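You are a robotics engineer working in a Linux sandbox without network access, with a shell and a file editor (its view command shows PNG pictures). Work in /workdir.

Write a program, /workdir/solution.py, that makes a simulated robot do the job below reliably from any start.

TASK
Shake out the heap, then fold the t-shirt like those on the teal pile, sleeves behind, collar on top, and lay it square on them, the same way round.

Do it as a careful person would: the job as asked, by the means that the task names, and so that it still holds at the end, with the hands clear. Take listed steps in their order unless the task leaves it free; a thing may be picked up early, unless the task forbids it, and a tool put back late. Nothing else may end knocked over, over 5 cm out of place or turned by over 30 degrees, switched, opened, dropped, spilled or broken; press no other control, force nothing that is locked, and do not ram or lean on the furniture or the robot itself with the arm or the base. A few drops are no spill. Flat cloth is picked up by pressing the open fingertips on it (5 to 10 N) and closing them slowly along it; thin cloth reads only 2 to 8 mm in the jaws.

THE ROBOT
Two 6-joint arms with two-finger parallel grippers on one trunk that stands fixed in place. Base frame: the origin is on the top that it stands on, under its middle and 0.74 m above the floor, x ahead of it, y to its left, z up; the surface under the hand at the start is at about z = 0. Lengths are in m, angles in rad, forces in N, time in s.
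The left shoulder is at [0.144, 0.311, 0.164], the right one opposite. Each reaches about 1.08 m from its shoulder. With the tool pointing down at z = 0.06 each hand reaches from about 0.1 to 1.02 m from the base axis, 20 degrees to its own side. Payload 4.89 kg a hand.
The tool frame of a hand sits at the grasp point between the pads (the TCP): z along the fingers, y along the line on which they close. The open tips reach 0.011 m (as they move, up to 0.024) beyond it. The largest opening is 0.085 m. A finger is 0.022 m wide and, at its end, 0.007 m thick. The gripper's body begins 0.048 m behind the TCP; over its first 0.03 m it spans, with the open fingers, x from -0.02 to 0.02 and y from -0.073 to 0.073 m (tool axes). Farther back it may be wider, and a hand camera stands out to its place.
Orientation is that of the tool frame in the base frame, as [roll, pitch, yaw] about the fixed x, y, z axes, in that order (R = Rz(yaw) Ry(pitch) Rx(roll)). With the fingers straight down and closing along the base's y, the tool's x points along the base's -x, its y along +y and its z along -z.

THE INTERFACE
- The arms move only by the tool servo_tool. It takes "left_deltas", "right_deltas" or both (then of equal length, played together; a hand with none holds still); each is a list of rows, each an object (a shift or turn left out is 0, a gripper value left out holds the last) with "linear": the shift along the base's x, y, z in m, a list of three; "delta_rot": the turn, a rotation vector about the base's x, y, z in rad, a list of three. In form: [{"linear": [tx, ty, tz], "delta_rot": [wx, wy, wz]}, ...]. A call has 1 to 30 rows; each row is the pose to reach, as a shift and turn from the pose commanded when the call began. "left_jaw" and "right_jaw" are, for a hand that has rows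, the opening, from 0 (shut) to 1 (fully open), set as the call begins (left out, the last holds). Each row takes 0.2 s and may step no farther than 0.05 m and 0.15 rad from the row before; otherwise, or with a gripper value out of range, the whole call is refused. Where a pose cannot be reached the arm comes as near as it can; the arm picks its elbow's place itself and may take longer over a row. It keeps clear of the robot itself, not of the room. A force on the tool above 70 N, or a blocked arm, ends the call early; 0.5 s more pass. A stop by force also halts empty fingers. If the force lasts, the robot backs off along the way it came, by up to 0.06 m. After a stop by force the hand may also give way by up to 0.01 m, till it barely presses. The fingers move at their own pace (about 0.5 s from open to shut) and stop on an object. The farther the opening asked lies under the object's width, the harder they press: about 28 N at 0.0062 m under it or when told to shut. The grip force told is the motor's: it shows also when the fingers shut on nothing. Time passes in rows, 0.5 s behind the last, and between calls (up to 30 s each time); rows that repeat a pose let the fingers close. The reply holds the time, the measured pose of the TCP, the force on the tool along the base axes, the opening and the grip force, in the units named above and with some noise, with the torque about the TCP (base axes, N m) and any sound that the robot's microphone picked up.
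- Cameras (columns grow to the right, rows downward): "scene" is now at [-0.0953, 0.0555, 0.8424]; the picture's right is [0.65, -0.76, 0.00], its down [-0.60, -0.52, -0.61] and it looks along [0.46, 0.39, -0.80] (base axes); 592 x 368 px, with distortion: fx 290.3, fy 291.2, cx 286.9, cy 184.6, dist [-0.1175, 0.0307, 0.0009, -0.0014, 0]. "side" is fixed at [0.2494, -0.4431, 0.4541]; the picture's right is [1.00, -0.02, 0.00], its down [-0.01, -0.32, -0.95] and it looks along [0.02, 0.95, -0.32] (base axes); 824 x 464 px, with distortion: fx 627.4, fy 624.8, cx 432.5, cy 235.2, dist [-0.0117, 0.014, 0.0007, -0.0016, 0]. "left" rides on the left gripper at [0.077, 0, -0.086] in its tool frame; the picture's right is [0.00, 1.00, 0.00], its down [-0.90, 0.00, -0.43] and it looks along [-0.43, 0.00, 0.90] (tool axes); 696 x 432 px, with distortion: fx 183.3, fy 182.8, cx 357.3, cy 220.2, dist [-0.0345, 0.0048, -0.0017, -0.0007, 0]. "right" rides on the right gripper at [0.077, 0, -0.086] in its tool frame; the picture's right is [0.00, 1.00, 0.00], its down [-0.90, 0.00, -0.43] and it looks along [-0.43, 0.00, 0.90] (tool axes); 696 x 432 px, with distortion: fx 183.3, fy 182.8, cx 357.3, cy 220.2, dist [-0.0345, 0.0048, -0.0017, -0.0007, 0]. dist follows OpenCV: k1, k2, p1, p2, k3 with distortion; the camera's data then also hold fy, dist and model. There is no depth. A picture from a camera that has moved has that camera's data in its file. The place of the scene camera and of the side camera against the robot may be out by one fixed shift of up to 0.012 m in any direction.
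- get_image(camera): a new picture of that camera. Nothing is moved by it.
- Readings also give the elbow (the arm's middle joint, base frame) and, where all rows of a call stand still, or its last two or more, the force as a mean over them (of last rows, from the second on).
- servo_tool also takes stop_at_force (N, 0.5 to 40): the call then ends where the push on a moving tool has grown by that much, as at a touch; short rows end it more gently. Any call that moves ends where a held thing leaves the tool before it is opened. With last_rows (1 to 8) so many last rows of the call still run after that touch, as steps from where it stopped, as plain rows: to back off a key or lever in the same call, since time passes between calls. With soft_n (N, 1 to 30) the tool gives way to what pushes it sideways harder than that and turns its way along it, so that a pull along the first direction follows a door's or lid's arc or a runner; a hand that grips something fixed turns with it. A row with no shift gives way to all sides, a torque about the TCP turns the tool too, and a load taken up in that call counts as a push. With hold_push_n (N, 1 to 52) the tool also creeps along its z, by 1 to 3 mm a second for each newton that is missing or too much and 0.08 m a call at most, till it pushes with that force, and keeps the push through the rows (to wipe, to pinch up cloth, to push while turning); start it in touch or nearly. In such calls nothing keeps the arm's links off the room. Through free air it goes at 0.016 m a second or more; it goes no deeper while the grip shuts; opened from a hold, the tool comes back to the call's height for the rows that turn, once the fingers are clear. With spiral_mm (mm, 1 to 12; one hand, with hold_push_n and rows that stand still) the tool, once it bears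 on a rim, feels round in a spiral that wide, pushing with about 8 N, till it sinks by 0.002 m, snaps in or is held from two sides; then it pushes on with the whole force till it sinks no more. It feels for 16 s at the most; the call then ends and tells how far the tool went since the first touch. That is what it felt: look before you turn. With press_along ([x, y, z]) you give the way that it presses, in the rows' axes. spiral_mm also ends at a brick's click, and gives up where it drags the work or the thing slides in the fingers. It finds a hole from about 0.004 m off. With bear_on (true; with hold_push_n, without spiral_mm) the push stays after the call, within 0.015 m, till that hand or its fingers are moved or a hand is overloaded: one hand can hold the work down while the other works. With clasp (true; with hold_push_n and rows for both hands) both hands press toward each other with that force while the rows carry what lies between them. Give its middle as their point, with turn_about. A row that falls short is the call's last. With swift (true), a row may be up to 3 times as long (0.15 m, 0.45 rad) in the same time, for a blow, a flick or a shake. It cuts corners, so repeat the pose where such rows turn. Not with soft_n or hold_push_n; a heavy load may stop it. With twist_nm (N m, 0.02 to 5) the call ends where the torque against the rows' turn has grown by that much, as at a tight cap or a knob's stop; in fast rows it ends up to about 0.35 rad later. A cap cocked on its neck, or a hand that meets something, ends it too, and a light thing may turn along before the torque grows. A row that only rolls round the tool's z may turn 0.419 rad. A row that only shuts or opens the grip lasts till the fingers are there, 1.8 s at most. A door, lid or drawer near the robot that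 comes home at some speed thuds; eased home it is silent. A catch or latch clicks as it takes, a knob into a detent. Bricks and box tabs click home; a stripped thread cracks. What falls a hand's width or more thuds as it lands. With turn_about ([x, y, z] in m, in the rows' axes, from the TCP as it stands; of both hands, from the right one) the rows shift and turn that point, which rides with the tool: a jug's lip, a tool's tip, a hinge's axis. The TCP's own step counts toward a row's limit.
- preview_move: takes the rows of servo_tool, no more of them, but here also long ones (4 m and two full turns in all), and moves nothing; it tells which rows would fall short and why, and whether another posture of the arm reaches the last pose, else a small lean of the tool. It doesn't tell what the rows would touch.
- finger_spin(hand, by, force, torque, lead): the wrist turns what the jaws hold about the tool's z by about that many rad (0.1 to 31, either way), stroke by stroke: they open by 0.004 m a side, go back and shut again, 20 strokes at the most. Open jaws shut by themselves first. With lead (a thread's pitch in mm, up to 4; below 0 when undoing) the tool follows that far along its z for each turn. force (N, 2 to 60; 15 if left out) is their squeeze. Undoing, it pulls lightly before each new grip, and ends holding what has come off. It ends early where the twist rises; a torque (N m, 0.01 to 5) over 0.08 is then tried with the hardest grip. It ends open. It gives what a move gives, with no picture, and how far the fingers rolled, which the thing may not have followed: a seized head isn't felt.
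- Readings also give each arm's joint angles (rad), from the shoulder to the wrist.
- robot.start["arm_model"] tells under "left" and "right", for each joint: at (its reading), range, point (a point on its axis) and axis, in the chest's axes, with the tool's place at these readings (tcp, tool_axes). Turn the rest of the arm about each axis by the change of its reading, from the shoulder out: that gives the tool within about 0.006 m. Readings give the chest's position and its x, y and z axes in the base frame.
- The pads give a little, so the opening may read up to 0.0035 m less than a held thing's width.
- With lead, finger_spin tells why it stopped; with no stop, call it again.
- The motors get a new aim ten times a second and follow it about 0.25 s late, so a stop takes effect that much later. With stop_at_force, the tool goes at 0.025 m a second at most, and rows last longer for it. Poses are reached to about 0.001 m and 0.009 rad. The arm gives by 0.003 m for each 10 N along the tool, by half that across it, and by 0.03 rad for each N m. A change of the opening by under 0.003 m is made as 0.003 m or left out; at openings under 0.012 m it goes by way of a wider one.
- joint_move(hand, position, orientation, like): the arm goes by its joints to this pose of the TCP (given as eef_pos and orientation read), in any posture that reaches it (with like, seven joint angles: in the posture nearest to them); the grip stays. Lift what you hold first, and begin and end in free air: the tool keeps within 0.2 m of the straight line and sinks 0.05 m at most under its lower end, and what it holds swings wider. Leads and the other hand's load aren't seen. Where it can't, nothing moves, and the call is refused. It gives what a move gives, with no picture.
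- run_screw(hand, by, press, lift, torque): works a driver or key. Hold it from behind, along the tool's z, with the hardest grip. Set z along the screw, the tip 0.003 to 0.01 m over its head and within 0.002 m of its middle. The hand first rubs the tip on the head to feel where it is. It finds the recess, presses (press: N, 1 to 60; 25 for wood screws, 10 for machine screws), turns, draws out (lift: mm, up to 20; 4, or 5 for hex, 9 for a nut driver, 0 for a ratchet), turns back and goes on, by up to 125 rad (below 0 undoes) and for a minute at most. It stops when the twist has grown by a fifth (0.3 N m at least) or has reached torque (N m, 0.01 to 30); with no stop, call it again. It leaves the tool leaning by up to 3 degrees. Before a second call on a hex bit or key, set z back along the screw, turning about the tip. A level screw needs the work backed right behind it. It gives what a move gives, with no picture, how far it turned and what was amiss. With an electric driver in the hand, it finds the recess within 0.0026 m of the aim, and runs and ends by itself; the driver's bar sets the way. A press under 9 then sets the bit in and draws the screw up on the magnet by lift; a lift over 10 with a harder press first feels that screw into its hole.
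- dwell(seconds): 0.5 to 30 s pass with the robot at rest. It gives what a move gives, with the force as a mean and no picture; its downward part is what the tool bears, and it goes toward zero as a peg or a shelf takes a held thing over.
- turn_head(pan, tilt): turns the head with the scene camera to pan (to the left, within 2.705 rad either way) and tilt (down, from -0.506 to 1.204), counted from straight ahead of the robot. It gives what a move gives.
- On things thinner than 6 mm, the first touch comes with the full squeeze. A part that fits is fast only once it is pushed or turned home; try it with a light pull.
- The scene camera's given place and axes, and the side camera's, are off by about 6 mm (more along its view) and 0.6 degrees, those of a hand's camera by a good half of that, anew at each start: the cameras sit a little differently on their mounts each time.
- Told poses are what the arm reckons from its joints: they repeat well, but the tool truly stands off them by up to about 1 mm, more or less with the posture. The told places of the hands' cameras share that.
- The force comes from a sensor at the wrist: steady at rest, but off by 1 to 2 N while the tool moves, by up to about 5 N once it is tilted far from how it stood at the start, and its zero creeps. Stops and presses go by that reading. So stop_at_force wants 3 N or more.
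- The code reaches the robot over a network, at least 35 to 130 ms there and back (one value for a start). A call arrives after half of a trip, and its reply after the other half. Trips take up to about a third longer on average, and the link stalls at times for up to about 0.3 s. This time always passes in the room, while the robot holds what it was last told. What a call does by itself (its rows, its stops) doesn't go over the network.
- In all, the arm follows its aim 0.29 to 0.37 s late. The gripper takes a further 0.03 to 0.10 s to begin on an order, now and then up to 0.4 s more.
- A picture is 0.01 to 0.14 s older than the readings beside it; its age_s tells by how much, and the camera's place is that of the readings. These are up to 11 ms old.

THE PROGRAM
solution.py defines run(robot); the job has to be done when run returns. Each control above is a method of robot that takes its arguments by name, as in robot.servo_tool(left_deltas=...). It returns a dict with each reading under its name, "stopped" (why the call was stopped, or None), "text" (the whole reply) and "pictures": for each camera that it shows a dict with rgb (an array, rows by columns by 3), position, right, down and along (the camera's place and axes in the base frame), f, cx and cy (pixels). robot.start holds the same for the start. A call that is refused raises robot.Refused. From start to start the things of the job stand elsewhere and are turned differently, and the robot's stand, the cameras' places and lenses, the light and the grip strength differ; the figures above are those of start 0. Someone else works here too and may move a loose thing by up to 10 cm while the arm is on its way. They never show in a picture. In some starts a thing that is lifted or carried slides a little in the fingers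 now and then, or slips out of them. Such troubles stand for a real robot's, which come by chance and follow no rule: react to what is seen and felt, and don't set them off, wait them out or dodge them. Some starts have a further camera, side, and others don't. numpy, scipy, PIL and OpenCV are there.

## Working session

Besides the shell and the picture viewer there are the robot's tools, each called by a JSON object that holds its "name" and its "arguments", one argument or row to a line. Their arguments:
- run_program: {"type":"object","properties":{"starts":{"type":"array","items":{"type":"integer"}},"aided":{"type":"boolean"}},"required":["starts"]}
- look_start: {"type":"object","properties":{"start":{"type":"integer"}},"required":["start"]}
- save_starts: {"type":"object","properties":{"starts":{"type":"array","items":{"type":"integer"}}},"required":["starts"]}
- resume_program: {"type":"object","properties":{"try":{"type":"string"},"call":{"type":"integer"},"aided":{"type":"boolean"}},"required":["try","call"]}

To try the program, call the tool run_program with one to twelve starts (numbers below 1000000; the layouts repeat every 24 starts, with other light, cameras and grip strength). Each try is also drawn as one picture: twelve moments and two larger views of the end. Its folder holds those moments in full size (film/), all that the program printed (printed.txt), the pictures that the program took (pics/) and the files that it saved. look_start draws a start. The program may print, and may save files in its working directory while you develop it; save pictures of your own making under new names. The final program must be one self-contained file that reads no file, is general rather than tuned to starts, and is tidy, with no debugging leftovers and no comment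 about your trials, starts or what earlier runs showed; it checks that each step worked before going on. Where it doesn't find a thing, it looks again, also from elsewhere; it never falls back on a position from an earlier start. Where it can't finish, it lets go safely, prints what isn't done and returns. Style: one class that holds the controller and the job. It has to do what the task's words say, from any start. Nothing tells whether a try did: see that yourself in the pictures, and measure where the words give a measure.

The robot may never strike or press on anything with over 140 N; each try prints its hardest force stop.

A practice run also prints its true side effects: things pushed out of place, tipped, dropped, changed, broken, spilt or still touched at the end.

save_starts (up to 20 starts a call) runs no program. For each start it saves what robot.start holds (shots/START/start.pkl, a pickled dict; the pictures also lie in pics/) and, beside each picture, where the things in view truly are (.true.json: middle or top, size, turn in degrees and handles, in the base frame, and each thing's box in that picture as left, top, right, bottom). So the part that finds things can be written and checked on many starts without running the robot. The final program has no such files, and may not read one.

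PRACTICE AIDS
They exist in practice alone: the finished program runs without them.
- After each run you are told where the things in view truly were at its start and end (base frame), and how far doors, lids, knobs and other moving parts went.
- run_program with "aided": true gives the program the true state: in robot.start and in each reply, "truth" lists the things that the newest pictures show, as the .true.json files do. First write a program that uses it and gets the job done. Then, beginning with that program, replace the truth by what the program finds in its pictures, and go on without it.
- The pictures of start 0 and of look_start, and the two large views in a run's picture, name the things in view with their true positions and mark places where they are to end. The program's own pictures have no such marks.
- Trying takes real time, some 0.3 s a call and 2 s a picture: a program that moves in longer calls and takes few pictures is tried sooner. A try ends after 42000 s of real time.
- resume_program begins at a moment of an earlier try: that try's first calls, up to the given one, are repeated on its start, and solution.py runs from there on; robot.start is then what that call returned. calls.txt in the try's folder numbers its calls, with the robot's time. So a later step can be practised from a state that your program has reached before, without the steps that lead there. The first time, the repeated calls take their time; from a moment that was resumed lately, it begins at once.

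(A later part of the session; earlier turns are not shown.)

```bash
cd /workdir && cat src/c_move.py
```

```text
    # ---------------------------------------------------------------- moving

    def call(self, name, **arguments):
        reply = getattr(self.robot, name)(**arguments)
        if "left_eef_pos" in reply:
            self.state = reply
        return reply

    def fill(self, paths, step, turn):
        """Rows from where the hands are through their waypoints, in step with each other."""
        paths = {hand: np.vstack([self.pose(hand), path]) for hand, path in paths.items()}
        moves = np.diff(list(paths.values()), axis=1)
        counts = np.maximum(np.linalg.norm(moves[..., :3], axis=-1) / step, np.linalg.norm(moves[..., 3:], axis=-1) / turn)
        counts = np.maximum(np.ceil(counts.max(0)), 1).astype(int)
        return {hand: np.vstack([np.linspace(a, b, n + 1)[1:] for a, b, n in zip(path, path[1:], counts)])
                for hand, path in paths.items()}

    def play(self, paths, jaws=None, step=0.046, turn=0.14, **options):
        """Moves the hands through their waypoints together and checks that they arrived."""
        rows = self.fill(paths, step, turn)
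        count = max(map(len, rows.values()))
        for part in np.array_split(np.arange(count), -(-count // 30)):
            arguments = {hand + "_jaw": jaw for hand, jaw in (jaws or {}).items()}
            for hand in rows:
                (tcp, rot), (tcps, rots) = self.frame(self.pose(hand)), self.frame(rows[hand][part])
                turns = Rotation.from_matrix(rots @ rot.T).as_rotvec()
                arguments[hand + "_deltas"] = [{"linear": shift.tolist(), "delta_rot": w.tolist()}
                                               for shift, w in zip(tcps - tcp, turns)]
            stopped = self.call("servo_tool", **arguments, **options)["stopped"]
            if stopped:
                if "outside" in stopped and self.table:
                    self.table = [(normal, offset - 0.01 * wall, wall) for normal, offset, wall in self.table]
                raise RuntimeError("a move was stopped: " + stopped)
            for hand in rows:
                error = self.pose(hand) - rows[hand][part[-1]]
                if np.linalg.norm(error[:3]) > 0.02 or np.linalg.norm(error[3:]) > 0.1:
                    raise RuntimeError(f"the {hand} hand fell short of its goal")

    @staticmethod
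    def duration(a, b):
        return np.maximum(np.linalg.norm((b - a)[..., :3], axis=-1) / 0.45, np.linalg.norm((b - a)[..., 3:], axis=-1) / 1.5)

    def way_round(self, goals, seed):
        """Waypoints that take both hands to their goals, bettered in turn at random, and the room that they lack."""
        random = np.random.default_rng(seed)
        share = np.arange(31) / 30
        spare = np.minimum(0.15 * np.minimum(share, 1 - share) - 0.008, 0.012)

        def rate(hand, vias):
            way = np.concatenate([vias[:, :1]] + [np.linspace(vias[:, k], vias[:, k + 1], 11, axis=1)[:, 1:] for k in range(3)], 1)
            slack, spheres = self.slack(hand, way)
            return slack + 0.003 - min(0, *slack[0, [0, -1]]), spheres

        def lack():
            room = self.apart(rated["left"][1], rated["right"][1]) - spare
            return -min(room.min() - min(0, *room[[0, -1]]), rated["left"][0].min(), rated["right"][0].min())

        best = {hand: np.linspace(self.pose(hand), goals[hand], 4) for hand in HANDS}
        rated = {hand: [x[0] for x in rate(hand, best[hand][None])] for hand in HANDS}
        for attempt, hand in enumerate(HANDS * 12):
            if lack() <= 0:
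                break
            vias = best[hand] + np.zeros((120, 1, 1))
            vias[1::3, 1:3] = best[hand][np.sort(random.integers(0, 4, (40, 2)))]
            vias[2::6, 1:3, 0] = HOME[hand][0] - 0.1
            spread = np.linspace(0, 1.4 - 0.04 * attempt, 120)[:, None, None] * [0.1, 0.15, 0.1, 0.2, 0.25, 0.25]
            vias[:, 1:3] += spread * (0.7 * random.normal(size=(120, 1, 6)) + 0.6 * random.normal(size=(120, 2, 6)))
            vias[1:, 1:3, 2] = np.maximum(vias[1:, 1:3, 2], 0.135)
            slack, spheres = rate(hand, vias)
            cost = (self.strain(slack) + self.strain(self.apart(spheres, rated[OTHER[hand]][1]) - spare)).sum(1)
            k = (cost + 3 * self.duration(vias[:, :-1], vias[:, 1:]).sum(1)).argmin()
            best[hand], rated[hand] = vias[k], (slack[k], spheres[k])
        return {hand: via[1:] for hand, via in best.items()}, lack()

    def travel(self, goals, jaws=None):
        """Takes the empty hands to their goals; if no way is clear or they are held up, by way of their home poses."""
        for attempt, aim in enumerate((goals, goals, HOME, goals, HOME, goals)):
            way, lack = self.way_round(aim, attempt)
            if lack < 0.012 + 0.002 * attempt:
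                with suppress(RuntimeError):
                    self.play(way, jaws, step=0.09, turn=0.28, swift=True)
                    if aim is goals:
                        return
        raise RuntimeError("the hands found no way to their goals")

    def tool_at(self, hand, joints):
        """The TCP's position and orientation at joint angles."""
        model = self.robot.start["arm_model"][hand]
        tcp, rot = np.array(model["tcp"]), Rotation.from_matrix(np.transpose(model["tool_axes"]))
        for k in reversed(range(len(joints))):
            turn = Rotation.from_rotvec((joints[k] - model["at"][k]) * np.array(model["axis"][k]))
            tcp, rot = model["point"][k] + turn.apply(tcp - model["point"][k]), turn * rot
        return {"position": (tcp + self.state["chest position"]).tolist(), "orientation": rot.as_euler("xyz").tolist()}

    def face_forward(self, hand):
        """Turns an arm round, standing upright, if it reaches backward over its shoulder."""
        now = self.state[hand + "_joint angles"][0]
        if abs(self.wrap(now - self.arm(hand, self.pose(hand))[0]["q1"])) > 0.5:
            for base, shoulder, elbow in [(share * now, -0.2, 0.45) for share in (1, 0.5, 0)] + [(0, -0.3, 1.5)]:
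                joints = [base, shoulder, 0.0, elbow, shoulder + elbow, np.pi / 2, 0.0]
                if self.call("joint_move", hand=hand, like=joints, **self.tool_at(hand, joints))["stopped"]:
                    raise RuntimeError(f"the {hand} arm could not be turned round")

    def ring(self, radii, count):
        """The origin and points on circles round it."""
        return np.vstack([[0, 0]] + [r * self.unit(np.arange(count) * 2 * np.pi / count) for r in radii])

    def lens(self, hand):
        """A hand's camera in the axes of its tool."""
        picture, start = self.robot.start["pictures"][hand], self.robot.start
        rot = Rotation.from_euler("xyz", start[hand + "_orientation"]).as_matrix()
        axes = {key: np.asarray(picture[key]) @ rot for key in ("right", "down", "along")}
        return dict(picture, position=(np.asarray(picture["position"]) - start[hand + "_eef_pos"]) @ rot, **axes)

    def look(self, centre, points, height, central=0.3, hands=HANDS, shun=()):
        """A hand camera's picture from over a place, with the points in plain sight and its yaw far from those to shun."""
        points = np.c_[points, np.zeros(len(points))]
        best = (np.inf, None, None)
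        for hand in hands:
            lens, other = self.lens(hand), OTHER[hand]
            views = np.array([[*(centre + shift), z, yaw, *lean] for shift in self.ring((0.06, 0.13), 6)
                              for z in (height, height + 0.08) for yaw in np.arange(-4, 4.1, 0.5)
                              for lean in self.ring((0.35,), 6)])
            eyes = views[:, :3].copy()
            rots = self.frame(views)[1]
            views[:, :3] += rots @ ([0, 0, TIP] - lens["position"])
            slack, spheres = self.slack(hand, views)
            inside = self.project(lens, (points - self.frame(views)[0][:, None]) @ rots)[2]
            cost = (self.strain(slack) + 30 * (~inside).mean(1) + 0.25 * self.duration(self.pose(hand), views)
                    + central * (((eyes[:, :2] - centre) / 0.06) ** 2).sum(1) + 3 * (eyes[:, 2] - height)
                    + sum(1.5 * np.cos(views[:, 3] - yaw) for yaw in shun))
            keep = np.argsort(cost)[:700]
            cost[keep] += 30 * self.hidden(eyes[keep], points, *self.screens(hand, views[keep], True)).mean(1)
            keep = keep[np.argsort(cost[keep])[:15]]
            now = self.pose(other)
            rests = np.array([now] + [[x, SIDE[other] * y, z, yaw, 0, 0] for x in (0.2, 0.35, 0.5)
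                                      for y in (0.0, 0.2, 0.35, 0.5, 0.65, 0.8) for z in (0.17, 0.4)
                                      for yaw in (now[3], np.clip(now[3], -1.5, 1.5))])
            rest_slack, rest_spheres = self.slack(other, rests)
            screens, radii = self.screens(other, rests, False)
            total = (cost[keep, None] + self.strain(rest_slack) + 0.25 * self.duration(now, rests)
                     + self.strain(self.apart(spheres[keep, None], rest_spheres[None]) - 0.02)
                     + 30 * self.hidden(eyes[keep, None], points, screens[None], radii).mean(-1))
            i, j = np.unravel_index(total.argmin(), total.shape)
            if total[i, j] < best[0]:
                best = (total[i, j], hand, {hand: views[keep[i]], other: rests[j]})
        self.travel(best[2], {best[1]: 1.0})
        return self.picture(best[1])

    def holding(self, hand):
        return 0.001 < self.state[hand + "_grip_width"] < 0.025

    def pinch(self, poses, inward):
        """Presses the open fingertips on the cloth and shuts them by steps; a miss is tried farther in."""
        for _ in range(3):
            down = {hand: [pose + [0, 0, 0.02, 0, 0, 0], pose] for hand, pose in poses.items()}
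            self.play(self.ease(down) if len(down) == 2 else down)
            for jaw in (0.5, 0.33, 0.17):
                self.call("servo_tool", hold_push_n=7.0, press_along=[0, 0, -1],
                          **{hand + "_deltas": [{}] for hand in poses}, **{hand + "_jaw": jaw for hand in poses})
            self.call("servo_tool", **{hand + "_deltas": [{}] for hand in poses}, **{hand + "_jaw": 0.0 for hand in poses})
            poses = {hand: pose + np.r_[0.006 * inward[hand], 0, 0, 0, 0]
                     for hand, pose in poses.items() if not self.holding(hand)}
            if not poses:
                return
            self.play({hand: [pose + [0, 0, 0.04, 0, 0, 0]] * 3 for hand, pose in poses.items()}, dict.fromkeys(poses, 0.7))
        raise RuntimeError("the fingers did not catch the cloth")

    def carry(self, first, last):
        """Plays a stretch of the planned paths with cloth in the hands."""
        self.play(self.ease({hand: path[first:last] for hand, path in self.paths.items()}))
        if not all(map(self.holding, HANDS)):
            raise RuntimeError("the cloth slipped out of the fingers")

    def draw_taut(self, slack):
        """Moves the hands apart by steps, from that waypoint toward the next, until the cloth pulls."""
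        left, right = self.paths["left"], self.paths["right"]
        line, span = self.unit(self.angle(left[slack] - right[slack])), np.linalg.norm((left - right)[slack:slack + 2, :2], axis=1)

        def tension():
            return np.subtract(self.state["right_ft_force"], self.state["left_ft_force"])[:2] @ line / 2
        zero = tension()
        for share in np.arange(0.02, span[1] + 0.045 - span[0], 0.02) / (span[1] - span[0]):
            shares = np.r_[share, share, [min(share, 1)] * 4]
            poses = {hand: path[slack] + shares * (path[slack + 1] - path[slack]) for hand, path in self.paths.items()}
            self.play({hand: [pose] for hand, pose in poses.items()})
            if tension() - zero > 1.5:
                break
        for hand, path in self.paths.items():
            path[slack + 1:, :2] += poses[hand][:2] - path[slack + 1, :2]

    def release(self, jaw=0.3):
        """Opens the fingers and leaves by the last two waypoints."""
        paths, self.paths, self.held = self.paths, None, [self.pose(hand)[:2] for hand in HANDS]
        rest = {hand: paths[hand][[-3, -3, -2, -1]] + self.pose(hand) - paths[hand][-3] for hand in HANDS}
        self.play(self.ease(rest), dict.fromkeys(HANDS, jaw))

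    def brush(self, spot, shift):
        """Rests open fingertips lightly on a spot of the pile, if a hand reaches it, and draws them along; in the pile's axes."""
        axes = self.axes(self.pile["heading"])
        poses = np.array([[*(self.pile["centre"] + spot @ axes), self.pile["top"] + 0.02, yaw, *(pitch * axes[0])]
                          for yaw in self.pile["heading"] + np.pi * np.arange(-2, 3) for pitch in np.linspace(-0.45, 0.45, 7)])
        shift, options = np.r_[shift @ axes, 0, 0, 0, 0], []
        for hand in HANDS:
            slack, spheres = self.slack(hand, np.linspace(poses + 1.5 * HOVER, poses + shift - HOVER / 4, 4))
            slack = np.minimum(slack, self.apart(spheres, self.arm(OTHER[hand], HOME[OTHER[hand]])[1])).min(0)
            cost = 2 * self.strain(slack - 0.005) + np.linalg.norm(poses[:, 4:], axis=1) + 0.1 * self.duration(self.pose(hand), poses)
            options.append((cost.min(), hand, cost.argmin()))
        cost, hand, k = min(options)
        if cost < 3:
            self.travel({hand: poses[k] + 1.5 * HOVER, OTHER[hand]: HOME[OTHER[hand]]}, {hand: 1.0})
            with suppress(RuntimeError):
                self.play({hand: [poses[k]]})
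                self.call("servo_tool", stop_at_force=3.0, **{hand + "_deltas": [{"linear": [0, 0, -0.004 * n]} for n in range(1, 8)]})
                self.play({hand: self.pose(hand) + [0, 0, 0.002, 0, 0, 0] + np.outer((0, 0.5, 1), shift)})
            self.play({hand: [self.pose(hand) + HOVER, poses[k] + 1.5 * HOVER]})

    def let_go(self):
        """Takes what the hands still hold to the nearer end of their paths, opens them and lifts them."""
        paths, self.paths = self.paths, None
        with suppress(RuntimeError, self.robot.Refused):
            if paths and any(self.holding(hand) for hand in HANDS):
                here = sum(np.linalg.norm((path - self.pose(hand))[1:-2, :3], axis=1) for hand, path in paths.items()).argmin() + 1
                rest = np.s_[here:0:-1] if 2 * here < len(paths["left"]) - 1 else np.s_[here:-2]
                self.play(self.ease({hand: path[rest] + [0, 0, 0.015, 0, 0, 0] for hand, path in paths.items()}))
        with suppress(RuntimeError, self.robot.Refused):
            self.play({hand: [self.pose(hand)] * 3 + [self.pose(hand) + HOVER] for hand in HANDS}, dict.fromkeys(HANDS, 0.5))
```

```bash
cd /workdir && cat src/d_plan.py; cat src/z_dev.py src/zz_var.py
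```

```text
    # ---------------------------------------------------------------- planning two-handed strokes

    def stroke(self, hand, tips, grips, turn=0.0, toward=0.0, tilt=0.0, roll=0.06, slide=None):
        """The ways in which a hand can pinch at the first of the tips and let go at the last.

        A grip is (heading from the pinch to the cloth's edge, cost): the fingers close along it, the
        outer one lower by roll. On the way the hand turns by turn, and should lean by tilt toward
        a heading that turns with it. A way begins above the pinch and ends drawn back, or slid
        along, and lifted."""
        turn, tilt = (np.broadcast_to(x, len(tips)) for x in (turn, tilt))
        azimuth = self.angle(tips[0, :2] - SHOULDER[:2] * [1, SIDE[hand]]) + 0.3 * SIDE[hand]
        ways, costs, axes = [], [], []
        for outward, cost in grips:
            for yaw in outward + np.pi * np.arange(-4.5, 5):
                if abs(yaw + turn[[0, -1]] - azimuth).max() < 3.5:
                    lean = tilt[:, None] * self.unit(toward + turn) + roll * self.unit(outward + turn)
                    ways.append(np.c_[tips, yaw + turn, lean])
                    costs.append(cost + 0.03 * abs(yaw - azimuth))
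                    axes.append(self.axes(outward))
        ways, axes = np.array(ways), np.array(axes)
        leans = self.ring((0.2, 0.42, 0.68, 0.95), 8)
        poses = np.repeat(ways[:, :, None], len(leans), 2)
        poses[..., 4:] += leans
        at_pinch = np.array([(roll + more, pitch) for pitch in np.linspace(-0.625, 0.625, 11) for more in (-0.08, 0, 0.1)])
        poses[:, 0, :, 4:] = at_pinch @ axes
        poses[:, 0, :, 2] += 0.011 * abs(at_pinch[:, 1]) + 0.03 * np.maximum(abs(at_pinch[:, 0]) - 0.06, 0)
        offsets = poses[..., 4:] - ways[:, :, None, 4:]
        cost = np.r_[2.0, [0.3] * (len(tips) - 2), 2.5][:, None] * (offsets ** 2).sum(-1)
        cost[:, 0] += np.array(costs)[:, None] + 40 * (at_pinch[:, 0] - roll) ** 2
        back = poses[:, -1:].copy()
        fingers = self.frame(back)[1][..., 2]
        back[..., :3] += -0.04 * fingers if slide is None else slide + np.arccos(-fingers[..., 2:].clip(-1)) * [0, 0, 0.016]
        ends = [0, *range(len(tips)), -1, -1]
        return self.choices(hand, np.concatenate([poses[:, :1] + 1.5 * HOVER, poses, back, back + HOVER], 1), offsets[:, ends],
                            np.pad(cost, ((0, 0), (1, 2), (0, 0))), np.r_[20, [1.5] * (len(tips) - 1), 40, 3])

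    def choices(self, hand, poses, offsets, cost, stiffness):
        """Poses by way, waypoint and lean, with what each costs and what each change of lean costs."""
        slack, spheres = self.slack(hand, poses)
        square = ((offsets[:, 1:, :, None] - offsets[:, :-1, None]) ** 2).sum(-1)
        change = square * np.reshape(stiffness, (-1, 1, 1)) + 30 * np.maximum(square - 0.3, 0)
        return {"poses": poses, "spheres": spheres.astype("f4"), "cost": cost + self.strain(slack), "change": change}

    def ease(self, paths):
        """Fills paths in by short steps, leaning the hands a little more where that keeps them clear."""
        strokes = {}
        for hand, rows in self.fill(paths, 0.045, 0.1).items():
            leans = self.ring((0.05, 0.11, 0.19, 0.3), 8)
            offsets = np.zeros((1, len(rows), 1, 1)) + leans
            cost = np.r_[100, [2] * (len(rows) - 2), 100][:, None] * (offsets ** 2).sum(-1)
            strokes[hand] = self.choices(hand, rows[:, None] + np.pad(offsets, [(0, 0)] * 3 + [(4, 0)]), offsets, cost, 60)
        return self.solve(strokes)[1]

    @staticmethod
    def cheapest(stroke):
        """What each way of a stroke costs at least, leaving the other arm out of account."""
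        total = stroke["cost"][:, 0]
        for k in range(1, stroke["cost"].shape[1]):
            total = (total[:, None] + stroke["change"][:, k - 1]).min(-1) + stroke["cost"][:, k]
        return total.min(-1)

    def solve(self, strokes):
        """The best pair of paths for the strokes of both hands, and its cost."""
        left, right = strokes["left"], strokes["right"]
        bounds, best = self.cheapest(left)[:, None] + self.cheapest(right), (np.inf, None)
        for i, j in zip(*np.unravel_index(np.argsort(bounds, None)[:5], bounds.shape)):
            if bounds[i, j] > best[0] - 0.2 or (best[1] and bounds[i, j] > 40):
                break
            cost = (left["cost"][i, :, :, None] + right["cost"][j, :, None]
                    + self.strain(self.apart(left["spheres"][i, :, :, None], right["spheres"][j, :, None])))
            for k in range(1, len(cost)):
                moved = (cost[k - 1] + left["change"][i, k - 1, :, :, None]).min(1)
                cost[k] += (moved[:, None] + right["change"][j, k - 1]).min(2)
            if cost[-1].min() < best[0]:
                run = [np.unravel_index(cost[-1].argmin(), cost[-1].shape)]
                for k in range(len(cost) - 2, -1, -1):
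                    total = cost[k] + left["change"][i, k, run[0][0], :, None] + right["change"][j, k, run[0][1]]
                    run.insert(0, np.unravel_index(total.argmin(), total.shape))
                points, run = np.arange(len(cost)), np.array(run)
                best = (cost[-1].min(), {"left": left["poses"][i, points, run[:, 0]], "right": right["poses"][j, points, run[:, 1]]})
        return best

    def either_way(self, points, plan):
        """The better plan of the two ways in which the hands can share two points."""
        line = (points[0] - points[1]) / np.linalg.norm(points[0] - points[1])
        shares = [share for share, sign in (((0, 1), 1), ((1, 0), -1)) if sign * line[1] > -0.82]
        return min((plan(dict(zip(HANDS, share))) for share in shares), key=lambda found: found[0])

    def route(self, points, body, lift, end, heading, half, lay):
        """Lifts two points toward the body of the cloth, carries them and lays them at an end.

        Gives for each point its tips and its side of the heading, and the turn, and the cost
        of the hanging cloth coming near the robot."""
        line = points[0] - points[1]
        side = np.sign(line @ self.unit(heading[0] + np.pi / 2))
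        turn = self.wrap(heading[1] - self.angle(side * line) + np.pi / 2)
        up = np.array([[*(points.mean(0) + s * body), z, 0, np.linalg.norm(line) / 2] for s, z in lift])
        down = np.array([[*(end + s * self.unit(heading[1])), z, turn, 0] for s, z in lay])
        down[:, 4] = half
        count = int(np.ceil(np.linalg.norm((down[0] - up[-1]) / [0.14, 0.14, 0.14, 0.5, 0.1])))
        way = np.vstack([up, np.linspace(up[-1], down[0], max(count, 2) + 1)[1:-1], down])
        across = way[:, 4:] * self.unit(self.angle(line) + way[:, 3])
        tips = [np.c_[way[:, :2] + sign * across, way[:, 2]] for sign in (1, -1)]
        curtain = way[None, :, :2] + np.linspace(-1.2, 1.2, 7)[:, None, None] * across
        near = np.min([np.linalg.norm(curtain - at, axis=-1) - r for at, r in FOOTINGS], (0, 1))
        return tips, way[:, 3], 20 * np.maximum(0.03 - near, 0).sum()

    def plan_shake(self, corners, level, hang, place):
        """Takes two corners, spreads them and lays the shirt at a place (middle, heading of its free end).

        The first corner comes to lie on the right of that heading."""
        points, (span, drop), heading = np.array([point for point, _ in corners]), hang, place[1] + np.pi
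        spans = np.repeat([min(np.linalg.norm(points[0] - points[1]), span - 0.01, 0.31), span], (1, 5))
        lift = np.c_[[0, 0, 0], level + np.array([0.002, 0.15, drop - 0.04])]
        lay = [(-drop, drop + 0.06)] * 2 + [(-drop, drop - 0.05), (-0.22, 0.17), (-0.11, 0.105), (0, 0.04)]
        tips, turn, cost = self.route(points, np.zeros(2), lift, place[0] + 0.44 * drop * self.unit(heading),
                                      (self.angle(points[0] - points[1]) - np.pi / 2, heading), spans / 2, lay)
        total, paths = self.either_way(points, lambda share: self.solve({
            hand: self.stroke(hand, tips[k], [(corners[k][1] + a, 0.15 * abs(a)) for a in (-0.8, 0, 0.8, 1.57)], turn)
            for hand, k in share.items()}))
        return total + cost + 0.5 * turn[-1] ** 2, paths

    def plan_hem(self, points, outward, place):
        """Takes the hem's corners and lays the shirt on its other face at a place (middle, heading of its hem)."""
        centre, heading = place
        tips, turn, cost = self.route(points, -self.unit(outward), LIFT_BY_HEM, centre + 0.16 * self.unit(heading),
                                      (outward + np.pi, heading), np.linalg.norm(points[0] - points[1]) / 2 + 0.002, LAY_BY_HEM)
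        grips, slide = [(outward + a, 6 * abs(a)) for a in (-0.7, 0, 0.7)], np.r_[0.07 * self.unit(heading), -0.008]
        total, paths = self.either_way(points, lambda share: self.solve({
            hand: self.stroke(hand, tips[k], grips, turn, slide=slide) for hand, k in share.items()}))
        return total + cost + 0.5 * turn[-1] ** 2, paths

    def plan_side(self, points, middle, heading, sign, line):
        """Folds a side over the back by its sleeve and its hem, along a line that far from the middle at each."""
        normal = heading + sign * np.pi / 2
        out = self.unit(normal)
        beyond = np.maximum((points - middle) @ out - line, 0.01)
        sweep = np.linspace(0, np.pi, 9)
        grips = [[(normal + a, 1.2 * abs(a)) for a in (-0.6, 0, 0.6)], [(normal, 0), (normal - sign * 0.6, 1.2), (normal + sign * 0.5, 3)]]

        def plan(share):
            strokes = {}
            for hand, k in share.items():
                inward = beyond[k] - (beyond[k] - BEND[k] * sweep / np.pi) * np.cos(sweep)
                tips = np.c_[points[k] - inward[:, None] * out, 0.003 + 0.75 * beyond[k] * np.sin(sweep) + 0.012 * sweep / np.pi]
                tips[0, 2] = TOUCH
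                strokes[hand] = self.stroke(hand, tips, grips[k], 0.0, normal, -0.6 * sweep / np.pi)
            return self.solve(strokes)
        return self.either_way(points, plan)

    def plan_halve(self, points, heading, travel):
        """Takes the strip by its hem and turns that over, toward a heading, onto the shoulders."""
        sweep = np.linspace(0, np.pi, 9)
        way = np.c_[travel / 2 * (1 - np.cos(sweep))[:, None] * self.unit(heading),
                    TOUCH + 0.38 * travel * np.sin(sweep) + 0.032 * sweep / np.pi]
        grips = [(heading + np.pi + a, 6 * abs(a)) for a in (-0.5, 0, 0.5)]
        return self.either_way(points, lambda share: self.solve({
            hand: self.stroke(hand, np.r_[points[k], 0] + way, grips, 0.0, heading, 0.5 * sweep / np.pi) for hand, k in share.items()}))

    def plan_stack(self, points, heading, swerves=(0,)):
        """Takes the packet at two points of its fold and lays it on the pile the other way up, its collar landing first.

        The packet swerves toward the hand that leans more toward the collar; the lay is turned against that."""
        pile = self.pile
        ahead, left = self.axes(pile["heading"])
        end = pile["centre"] - (pile["size"][0] / 2 - 0.051) * ahead

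        def plan(swerve, share):
            tips, turn, cost = self.route(points, self.unit(heading), LIFT_BY_FOLD, end, (heading, pile["heading"] + np.pi - swerve),
                                          np.linalg.norm(points[0] - points[1]) / 2, np.add(LAY_BY_FOLD, [0, pile["top"]]))
            total, paths = self.solve({hand: self.stroke(hand, tips[k], [(heading + np.pi, 0)], turn, roll=0.15)
                                       for hand, k in share.items()})
            across = paths["left"][-3] - paths["right"][-3]
            remaining = SWERVE * np.sign(across[:2] @ left) * across[4:] @ ahead + SKEW - swerve
            return total + cost + 0.1 * turn[-1] ** 2 + 3000 * remaining ** 2 * (len(swerves) > 1), paths
        return min((self.either_way(points, partial(plan, swerve)) for swerve in swerves), key=lambda found: found[0])

    # ---------------------------------------------------------------- choosing places on the table

    @staticmethod
    def rim(corners):
        """Points along a line through corners and along its mirror image."""
        half = np.linspace(corners[:-1], corners[1:], 3, endpoint=False).reshape(-1, 2)
        return np.vstack([half, corners[-1:], half * [1, -1], np.multiply(corners[-1:], [1, -1])])

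    def crowding(self, points, margin):
        """How far points (..., n, 2) are from having a free margin of table round them."""
        free = np.min([np.linalg.norm(points - at, axis=-1) - r for at, r in FOOTINGS]
                      + [self.to_box(points, self.pile), self.on_table(points)], 0)
        return np.maximum(margin - free, 0)

    def awkward(self, pairs):
        """A rough cost for the two hands to be at pairs of points (..., n, 2, 2)."""
        reach = np.linalg.norm(pairs[..., None, :] - SHOULDER[:2] * PAIR, axis=-1)
        cost = (np.maximum(0.33 - reach, 0) / 0.1) ** 2 + (np.maximum(reach - 0.8, 0) / 0.12) ** 2
        line = pairs[..., 0, :] - pairs[..., 1, :]
        slant = line[..., 1] / np.linalg.norm(line, axis=-1)
        straight = cost[..., 0, 0] + cost[..., 1, 1] + 6 * np.maximum(-slant, 0)
        return np.minimum(straight, cost[..., 0, 1] + cost[..., 1, 0] + 6 * np.maximum(slant, 0)).sum(-1)

    def best_place(self, rough, exact, good):
        """The best of all places (x, y, heading): sifted by a rough cost, decided by the exact one.

        The search goes on while a place with a good exact cost could still win; a poor winner is nudged about."""
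        places = np.stack(np.meshgrid(np.arange(0.1, 0.8, 0.02), np.arange(-0.7, 0.7, 0.02),
                                      np.arange(-np.pi, np.pi, np.pi / 24)), -1).reshape(-1, 3)
        places = places[self.crowding(places[:, :2], 0.1) == 0]
        costs = np.concatenate([rough(part[:, None, :2], part[:, 2]) for part in np.array_split(places, 20)])

        def rate(place):
            cost = exact(place[:2], place[2])
            return cost + rough(place[None, None, :2], place[2:])[0], cost, tuple(place)
        found = []
        while len(found) < 6 or (len(found) < 24 and costs.min() + good < min(found)[0]):
            place = places[costs.argmin()]
            found.append(rate(place))
            offset = np.c_[places[:, :2] - place[:2], 0.2 * self.wrap(places[:, 2] - place[2])]
            costs[np.linalg.norm(offset, axis=1) < (0.055 if found[-1][1] < 2.5 * good else 0.08)] += 100
        for best in sorted(found)[:2]:
            for nudge in np.vstack([k * np.diag([0.02, 0.02, 0.09]) for k in (1, -1, 0.5, -0.5)]):
                while min(found)[1] > 1.5 * good and (trial := rate(best[2] + nudge)) < best:
                    found.append(best := trial)
        *centre, heading = min(found)[2]
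        return np.array(centre), heading

    def folding_cost(self, centre, heading):
        """What it costs to fold and stack a shirt that lies flat at a place."""
        hems, cuffs, ends, folds = (centre + PAIR * point @ self.axes(heading)
                                    for point in ((0.2, 0.138), (-0.105, 0.245), (0.212, 0.058), (0.01, 0.06)))
        plans = [*(self.plan_side(np.array([cuffs[k], hems[k]]), centre, heading, 1 - 2 * k, 0.1) for k in (0, 1)),
                 self.plan_halve(ends, heading + np.pi, 0.34), self.plan_stack(folds, heading + np.pi)]
        return sum(cost for cost, _ in plans)

    def folding_place(self):
        """Where to lay the shirt out so that it lies clear and every fold is within reach."""
        body = self.rim([(0.235, 0), (0.235, 0.08), (0.21, 0.16), (0.03, 0.16), (-0.16, 0.16), (-0.22, 0.05), (-0.22, 0)])
        sleeves = self.rim([(-0.04, 0.22), (-0.11, 0.26), (-0.16, 0.16)])
        hem, cuff, shoulder = (PAIR * point for point in ((0.205, 0.155), (-0.11, 0.255), (-0.185, 0.055)))
        pairs = np.array([hem, hem * [-1.4, 1], [cuff[0], hem[0]], [cuff[1], hem[1]], shoulder, shoulder * [-1.25, 1]])

        def rough(centres, headings):
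            axes = self.axes(headings)
            return (200 * self.crowding(centres + body @ axes, 0.035).max(-1) + 100 * self.crowding(centres + sleeves @ axes, 0.035).max(-1)
                    + 0.5 * self.awkward(centres[:, None] + pairs @ axes[:, None]) + 0.3 * self.wrap(headings - self.pile["heading"]) ** 2)

        def exact(centre, heading):
            axes = self.axes(heading)
            return (self.plan_hem(centre + (hem - [0.33, 0]) @ axes, heading + np.pi, (centre, heading))[0]
                    + np.mean([self.folding_cost(centre + shift @ axes, heading + turn) for *shift, turn in SCATTER]))
        return self.best_place(rough, exact, 7)

    def staging_place(self, plan, near, far, natural, then):
        """Where a plan should lay the shirt for its hem to be taken next and turned over to the heading then.

        The hem and the other end lie near and far from the middle; the natural heading needs no turn."""
        body = self.rim([(near, 0), (near, 0.16), (0, 0.16), (-0.06, 0)])
        top = self.rim([(0.08 - far, 0.2), (-far, 0.22), (-far, 0)])
        pairs = np.array([(near - 0.03, 0.14), (-far - 0.01, 0.21), (near + 0.02, 0.21)])[:, None] * PAIR

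        def rough(centres, headings):
            axes = self.axes(headings)
            return (300 * self.crowding(centres + body @ axes, 0.04).max(-1) + 40 * self.crowding(centres + top @ axes, 0.02).max(-1)
                    + 200 * np.maximum(0.01 - self.on_table(centres + top @ axes), 0).max(-1)
                    + 0.5 * self.awkward(centres[:, None] + pairs @ axes[:, None]) + 8 * ((centres[:, 0] - self.place[0]) ** 2).sum(-1)
                    + 1.5 * self.wrap(headings + np.pi - then) ** 2 + 4 * np.maximum(abs(self.wrap(headings - natural)) - 1.3, 0) ** 2)

        def exact(centre, heading):
            return plan((centre, heading))[0] + self.plan_hem(centre + pairs[0] @ self.axes(heading), heading, (self.place[0], then))[0]
        return self.best_place(rough, exact, 4)


import os, pickle, time, traceback, builtins, copy
np.set_printoptions(precision=3, suppress=True, linewidth=200)
_log = None
def log(*a):
    global _log
    _log = _log or open('log.txt', 'a')
    builtins.print(*a, file=_log, flush=True)
class Enough(Exception): pass
class Spy:
    def __init__(s, r): s.r = r
    def __getattr__(s, k): return getattr(s.r, k)
    def get_image(s, **k):
        r = s.r.get_image(**k)
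        if r.get('truth') and k['camera'] in HANDS: log('TRUTH', r['truth'])
        return r
class Dev(ShirtFolder):
    step = 'start'; count = 0; extra = True; last = None
    def call(self, name, **k):
        t = time.time(); r = super().call(name, **k); L = self.state
        n = max([len(v) for kk, v in k.items() if kk.endswith('deltas')] + [0])
        log('   ', name, n, 't', L['t'], 'real %.0f' % (time.time() - t), *[x for h in HANDS for x in (h[0].upper(), self.pose(h), L[h + '_ft_force'], L[h + '_grip_width'])], r.get('stopped') or '')
        return r
    def save(self, p, name):
        f = '%02d_%s_%s.pkl' % (self.count, self.step, name); p['pile'] = self.pile and {k: v for k, v in self.pile.items() if k != 'picture'}; pickle.dump((p, None), open(f, 'wb')); self.count += 1; return f
    def picture(self, cam):
        p = super().picture(cam); self.last = (p, self.save(p, 'look' if cam != 'scene' else 'scene')); return p
    def snap(self, name, cams):
        for cam in cams:
            if self.extra and cam in self.robot.start['pictures']: self.save(ShirtFolder.picture(self, cam), name + cam[:2])
    def take(self, plan, shape):
        cost, paths = plan
        p, f = self.last; p['marks'] = [(k, path[i, :2]) for path in paths.values() for k, i in ((0, 1), (1, -3))]; pickle.dump((p, None), open(f, 'wb'))
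        log('PLAN', self.step, 'cost %.1f' % cost, 'apart %.3f' % self.apart(*[self.arm(h, paths[h])[1] for h in HANDS]).min() if len(paths) == 2 else '')
        for h, p in paths.items(): log('PLAN  ', h, 'slack %.3f' % self.slack(h, p)[0].min(), p[1], p[-3], 'spin %.0f leans %.2f %.2f' % (np.degrees(p[-3, 3] - p[1, 3]), np.linalg.norm(p[1, 4:]), np.linalg.norm(p[-3, 4:])))
        r = super().take(plan, shape); log('PINCH', self.step, [self.state[h + '_grip_width'] for h in HANDS]); return r
    def drift(self, *a):
        r = super().drift(*a); log('DRIFT', a[2], DRAG + np.polyval(r, [-0.1, 0.2]), self.shirt); return r
    def check(self):
        if FAULT.get('check'): FAULT['check'] -= 1; log('FAIL injected'); raise RuntimeError('injected')
        log('STEP check', self.state['t']); super().check(); log('DONE check')
    def carry(self, first, last):
        f = FAULT.get(self.step)
        if f:
            f[0] -= 1
            if f[0] == 0:
                log('INJECT', f); super().carry(first, f[1])
                self.play({h: [self.pose(h)] * 4 for h in f[2]}, dict.fromkeys(f[2], 0.35)); raise RuntimeError('injected')
        if self.step == 'stack' and last == -2:
            self.snap('hang', ('side', 'scene'))
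        super().carry(first, last)
    def release(self, *a):
        if self.step == 'stack': self.snap('down', ('side', 'scene', 'left', 'right'))
        super().release(*a)
    def fit_mounts(self, views):
        r = super().fit_mounts(views); log('MOUNTS', r and ({k: 1000 * v for k, v in r[0].items()}, r[1]), [self.find_print(p, self.pile['top'])[2] for p in views]); return r
    def see_top(self):
        old, self.step = self.step, 'check'; picture, shape = r = super().see_top(); spots, found, scores = self.find_print(picture, self.pile['top'] + PACKET); d = (found - spots) @ self.axes(self.pile['heading']).T
        log('CHECK', self.state['t'], 'over %.3f' % self.to_box(shape['points'], self.pile).max(), 'along', d[:, 0], 'left', d[:, 1], 'scores', scores, 'collar %.3f middle %.3f' % self.shoulders(picture, shape)); self.snap('end', ('side', 'scene')); self.step = old; return r
    def brush(self, spot, shift):
        old = self.step
        if spot[0] < 0: self.see_top()
        log('BRUSH', spot, shift); self.step = 'brush'; super().brush(spot, shift); self.step = old
    def best_place(self, *a):
        t = time.time(); r = super().best_place(*a); log('PLACE' if self.step == 'survey' else 'STAGE', r[0], '%.2f' % r[1], 'cpu %.0f' % (time.time() - t)); return r
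    def expect(self, shape, heading, *a):
        log('SIZE', self.step, np.ptp(shape['points'] @ self.axes(heading).T, axis=0)); super().expect(shape, heading, *a)
    def centre_line(self, *a):
        r = super().centre_line(*a); log('FLAT', r); return r
    def flatness(self, *a):
        r = super().flatness(*a); log('AMISS', r); return r
    def find_hem(self, shape, *a):
        r = super().find_hem(shape, *a); log('HEM', np.array(r), 'print %.4f cut %.2f area %.3f length %.3f' % (shape['print'], len(shape['cut']) * CELL, len(shape['points']) * CELL ** 2, np.ptp(shape['points'] @ self.unit(r[0])))); return r
    def find_grips(self, shape):
        c, hang = super().find_grips(shape); f = FAULT.pop('grips', None); a = self.angle(c[0][0] - c[1][0])
        if f == 'blunt': c = [(self.outermost(shape, a + k), a + k) for k in (1.57, -1.57)]
        if f == 'half': c = [c[0], (self.outermost(shape, a + 2.0), a + 2.0)]
        if f == 'in': c = [c[0], (c[1][0] + 0.04 * self.unit(a), c[1][1])]
        if f == 'swap': self.shirt = self.shirt[0], self.shirt[1] + np.pi
        log('GRIPS', f, hang); return c, hang
    def turn_over(self, shape, outward):
        if FAULT.pop('blind', None): shape = dict(shape, print=0)
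        return ShirtFolder.turn_over(self, shape, outward)
    def fit_box(self, *a):
        r = super().fit_box(*a); log('BOX', self.step, r['centre'], '%.3f' % r['heading'], r['size']); return r
def _stage(name):
    f = getattr(Dev, name)
    def g(self, *a, **k):
        if self.state['t'] > LIMIT.get(name, 1e9): raise Enough(name)
        pickle.dump({k: getattr(self, k) for k in ('table', 'pile', 'mounts', 'place', 'shirt')}, open('state_%03d.st' % self.state['t'], 'wb'))
        old = self.step; self.step = name; log('STEP', name, self.state['t'], a if len(str(a)) < 300 else '')
        try: r = f(self, *a, **k)
        except RuntimeError as e: log('FAIL', name, self.state['t'], e); raise
        except (ValueError, IndexError, self.robot.Refused) as e: log('FAIL', name, self.state['t'], traceback.format_exc()); raise
        finally: self.step = old
        if name == 'spread_out' and FAULT.get('stop') and not FAULT.get('check'): raise Enough('spread')
        log('DONE', name, self.state['t'], [self.pile[k] for k in ('centre', 'heading', 'size', 'top')] if name in ('survey', 'stack') else ''); return r
    setattr(Dev, name, g)
for _n in ('survey', 'spread_out', 'shake_out', 'turn_over', 'fold_side', 'halve', 'stack', 'square_up', 'take_off', 'let_go'): _stage(_n)
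def run(robot):
    try: variant(int(os.getcwd().split('start')[-1]))
    except ValueError: LIMIT.clear()
    try: Dev(Spy(robot)).do_job()
    except Enough as e: log('ENOUGH', e); print('practice limit at', e)
    except Exception: log(traceback.format_exc()); print(traceback.format_exc())
LIMIT = {'shake_out': 800, 'turn_over': 900}
FAULT = {}
def variant(n):
    pass
```

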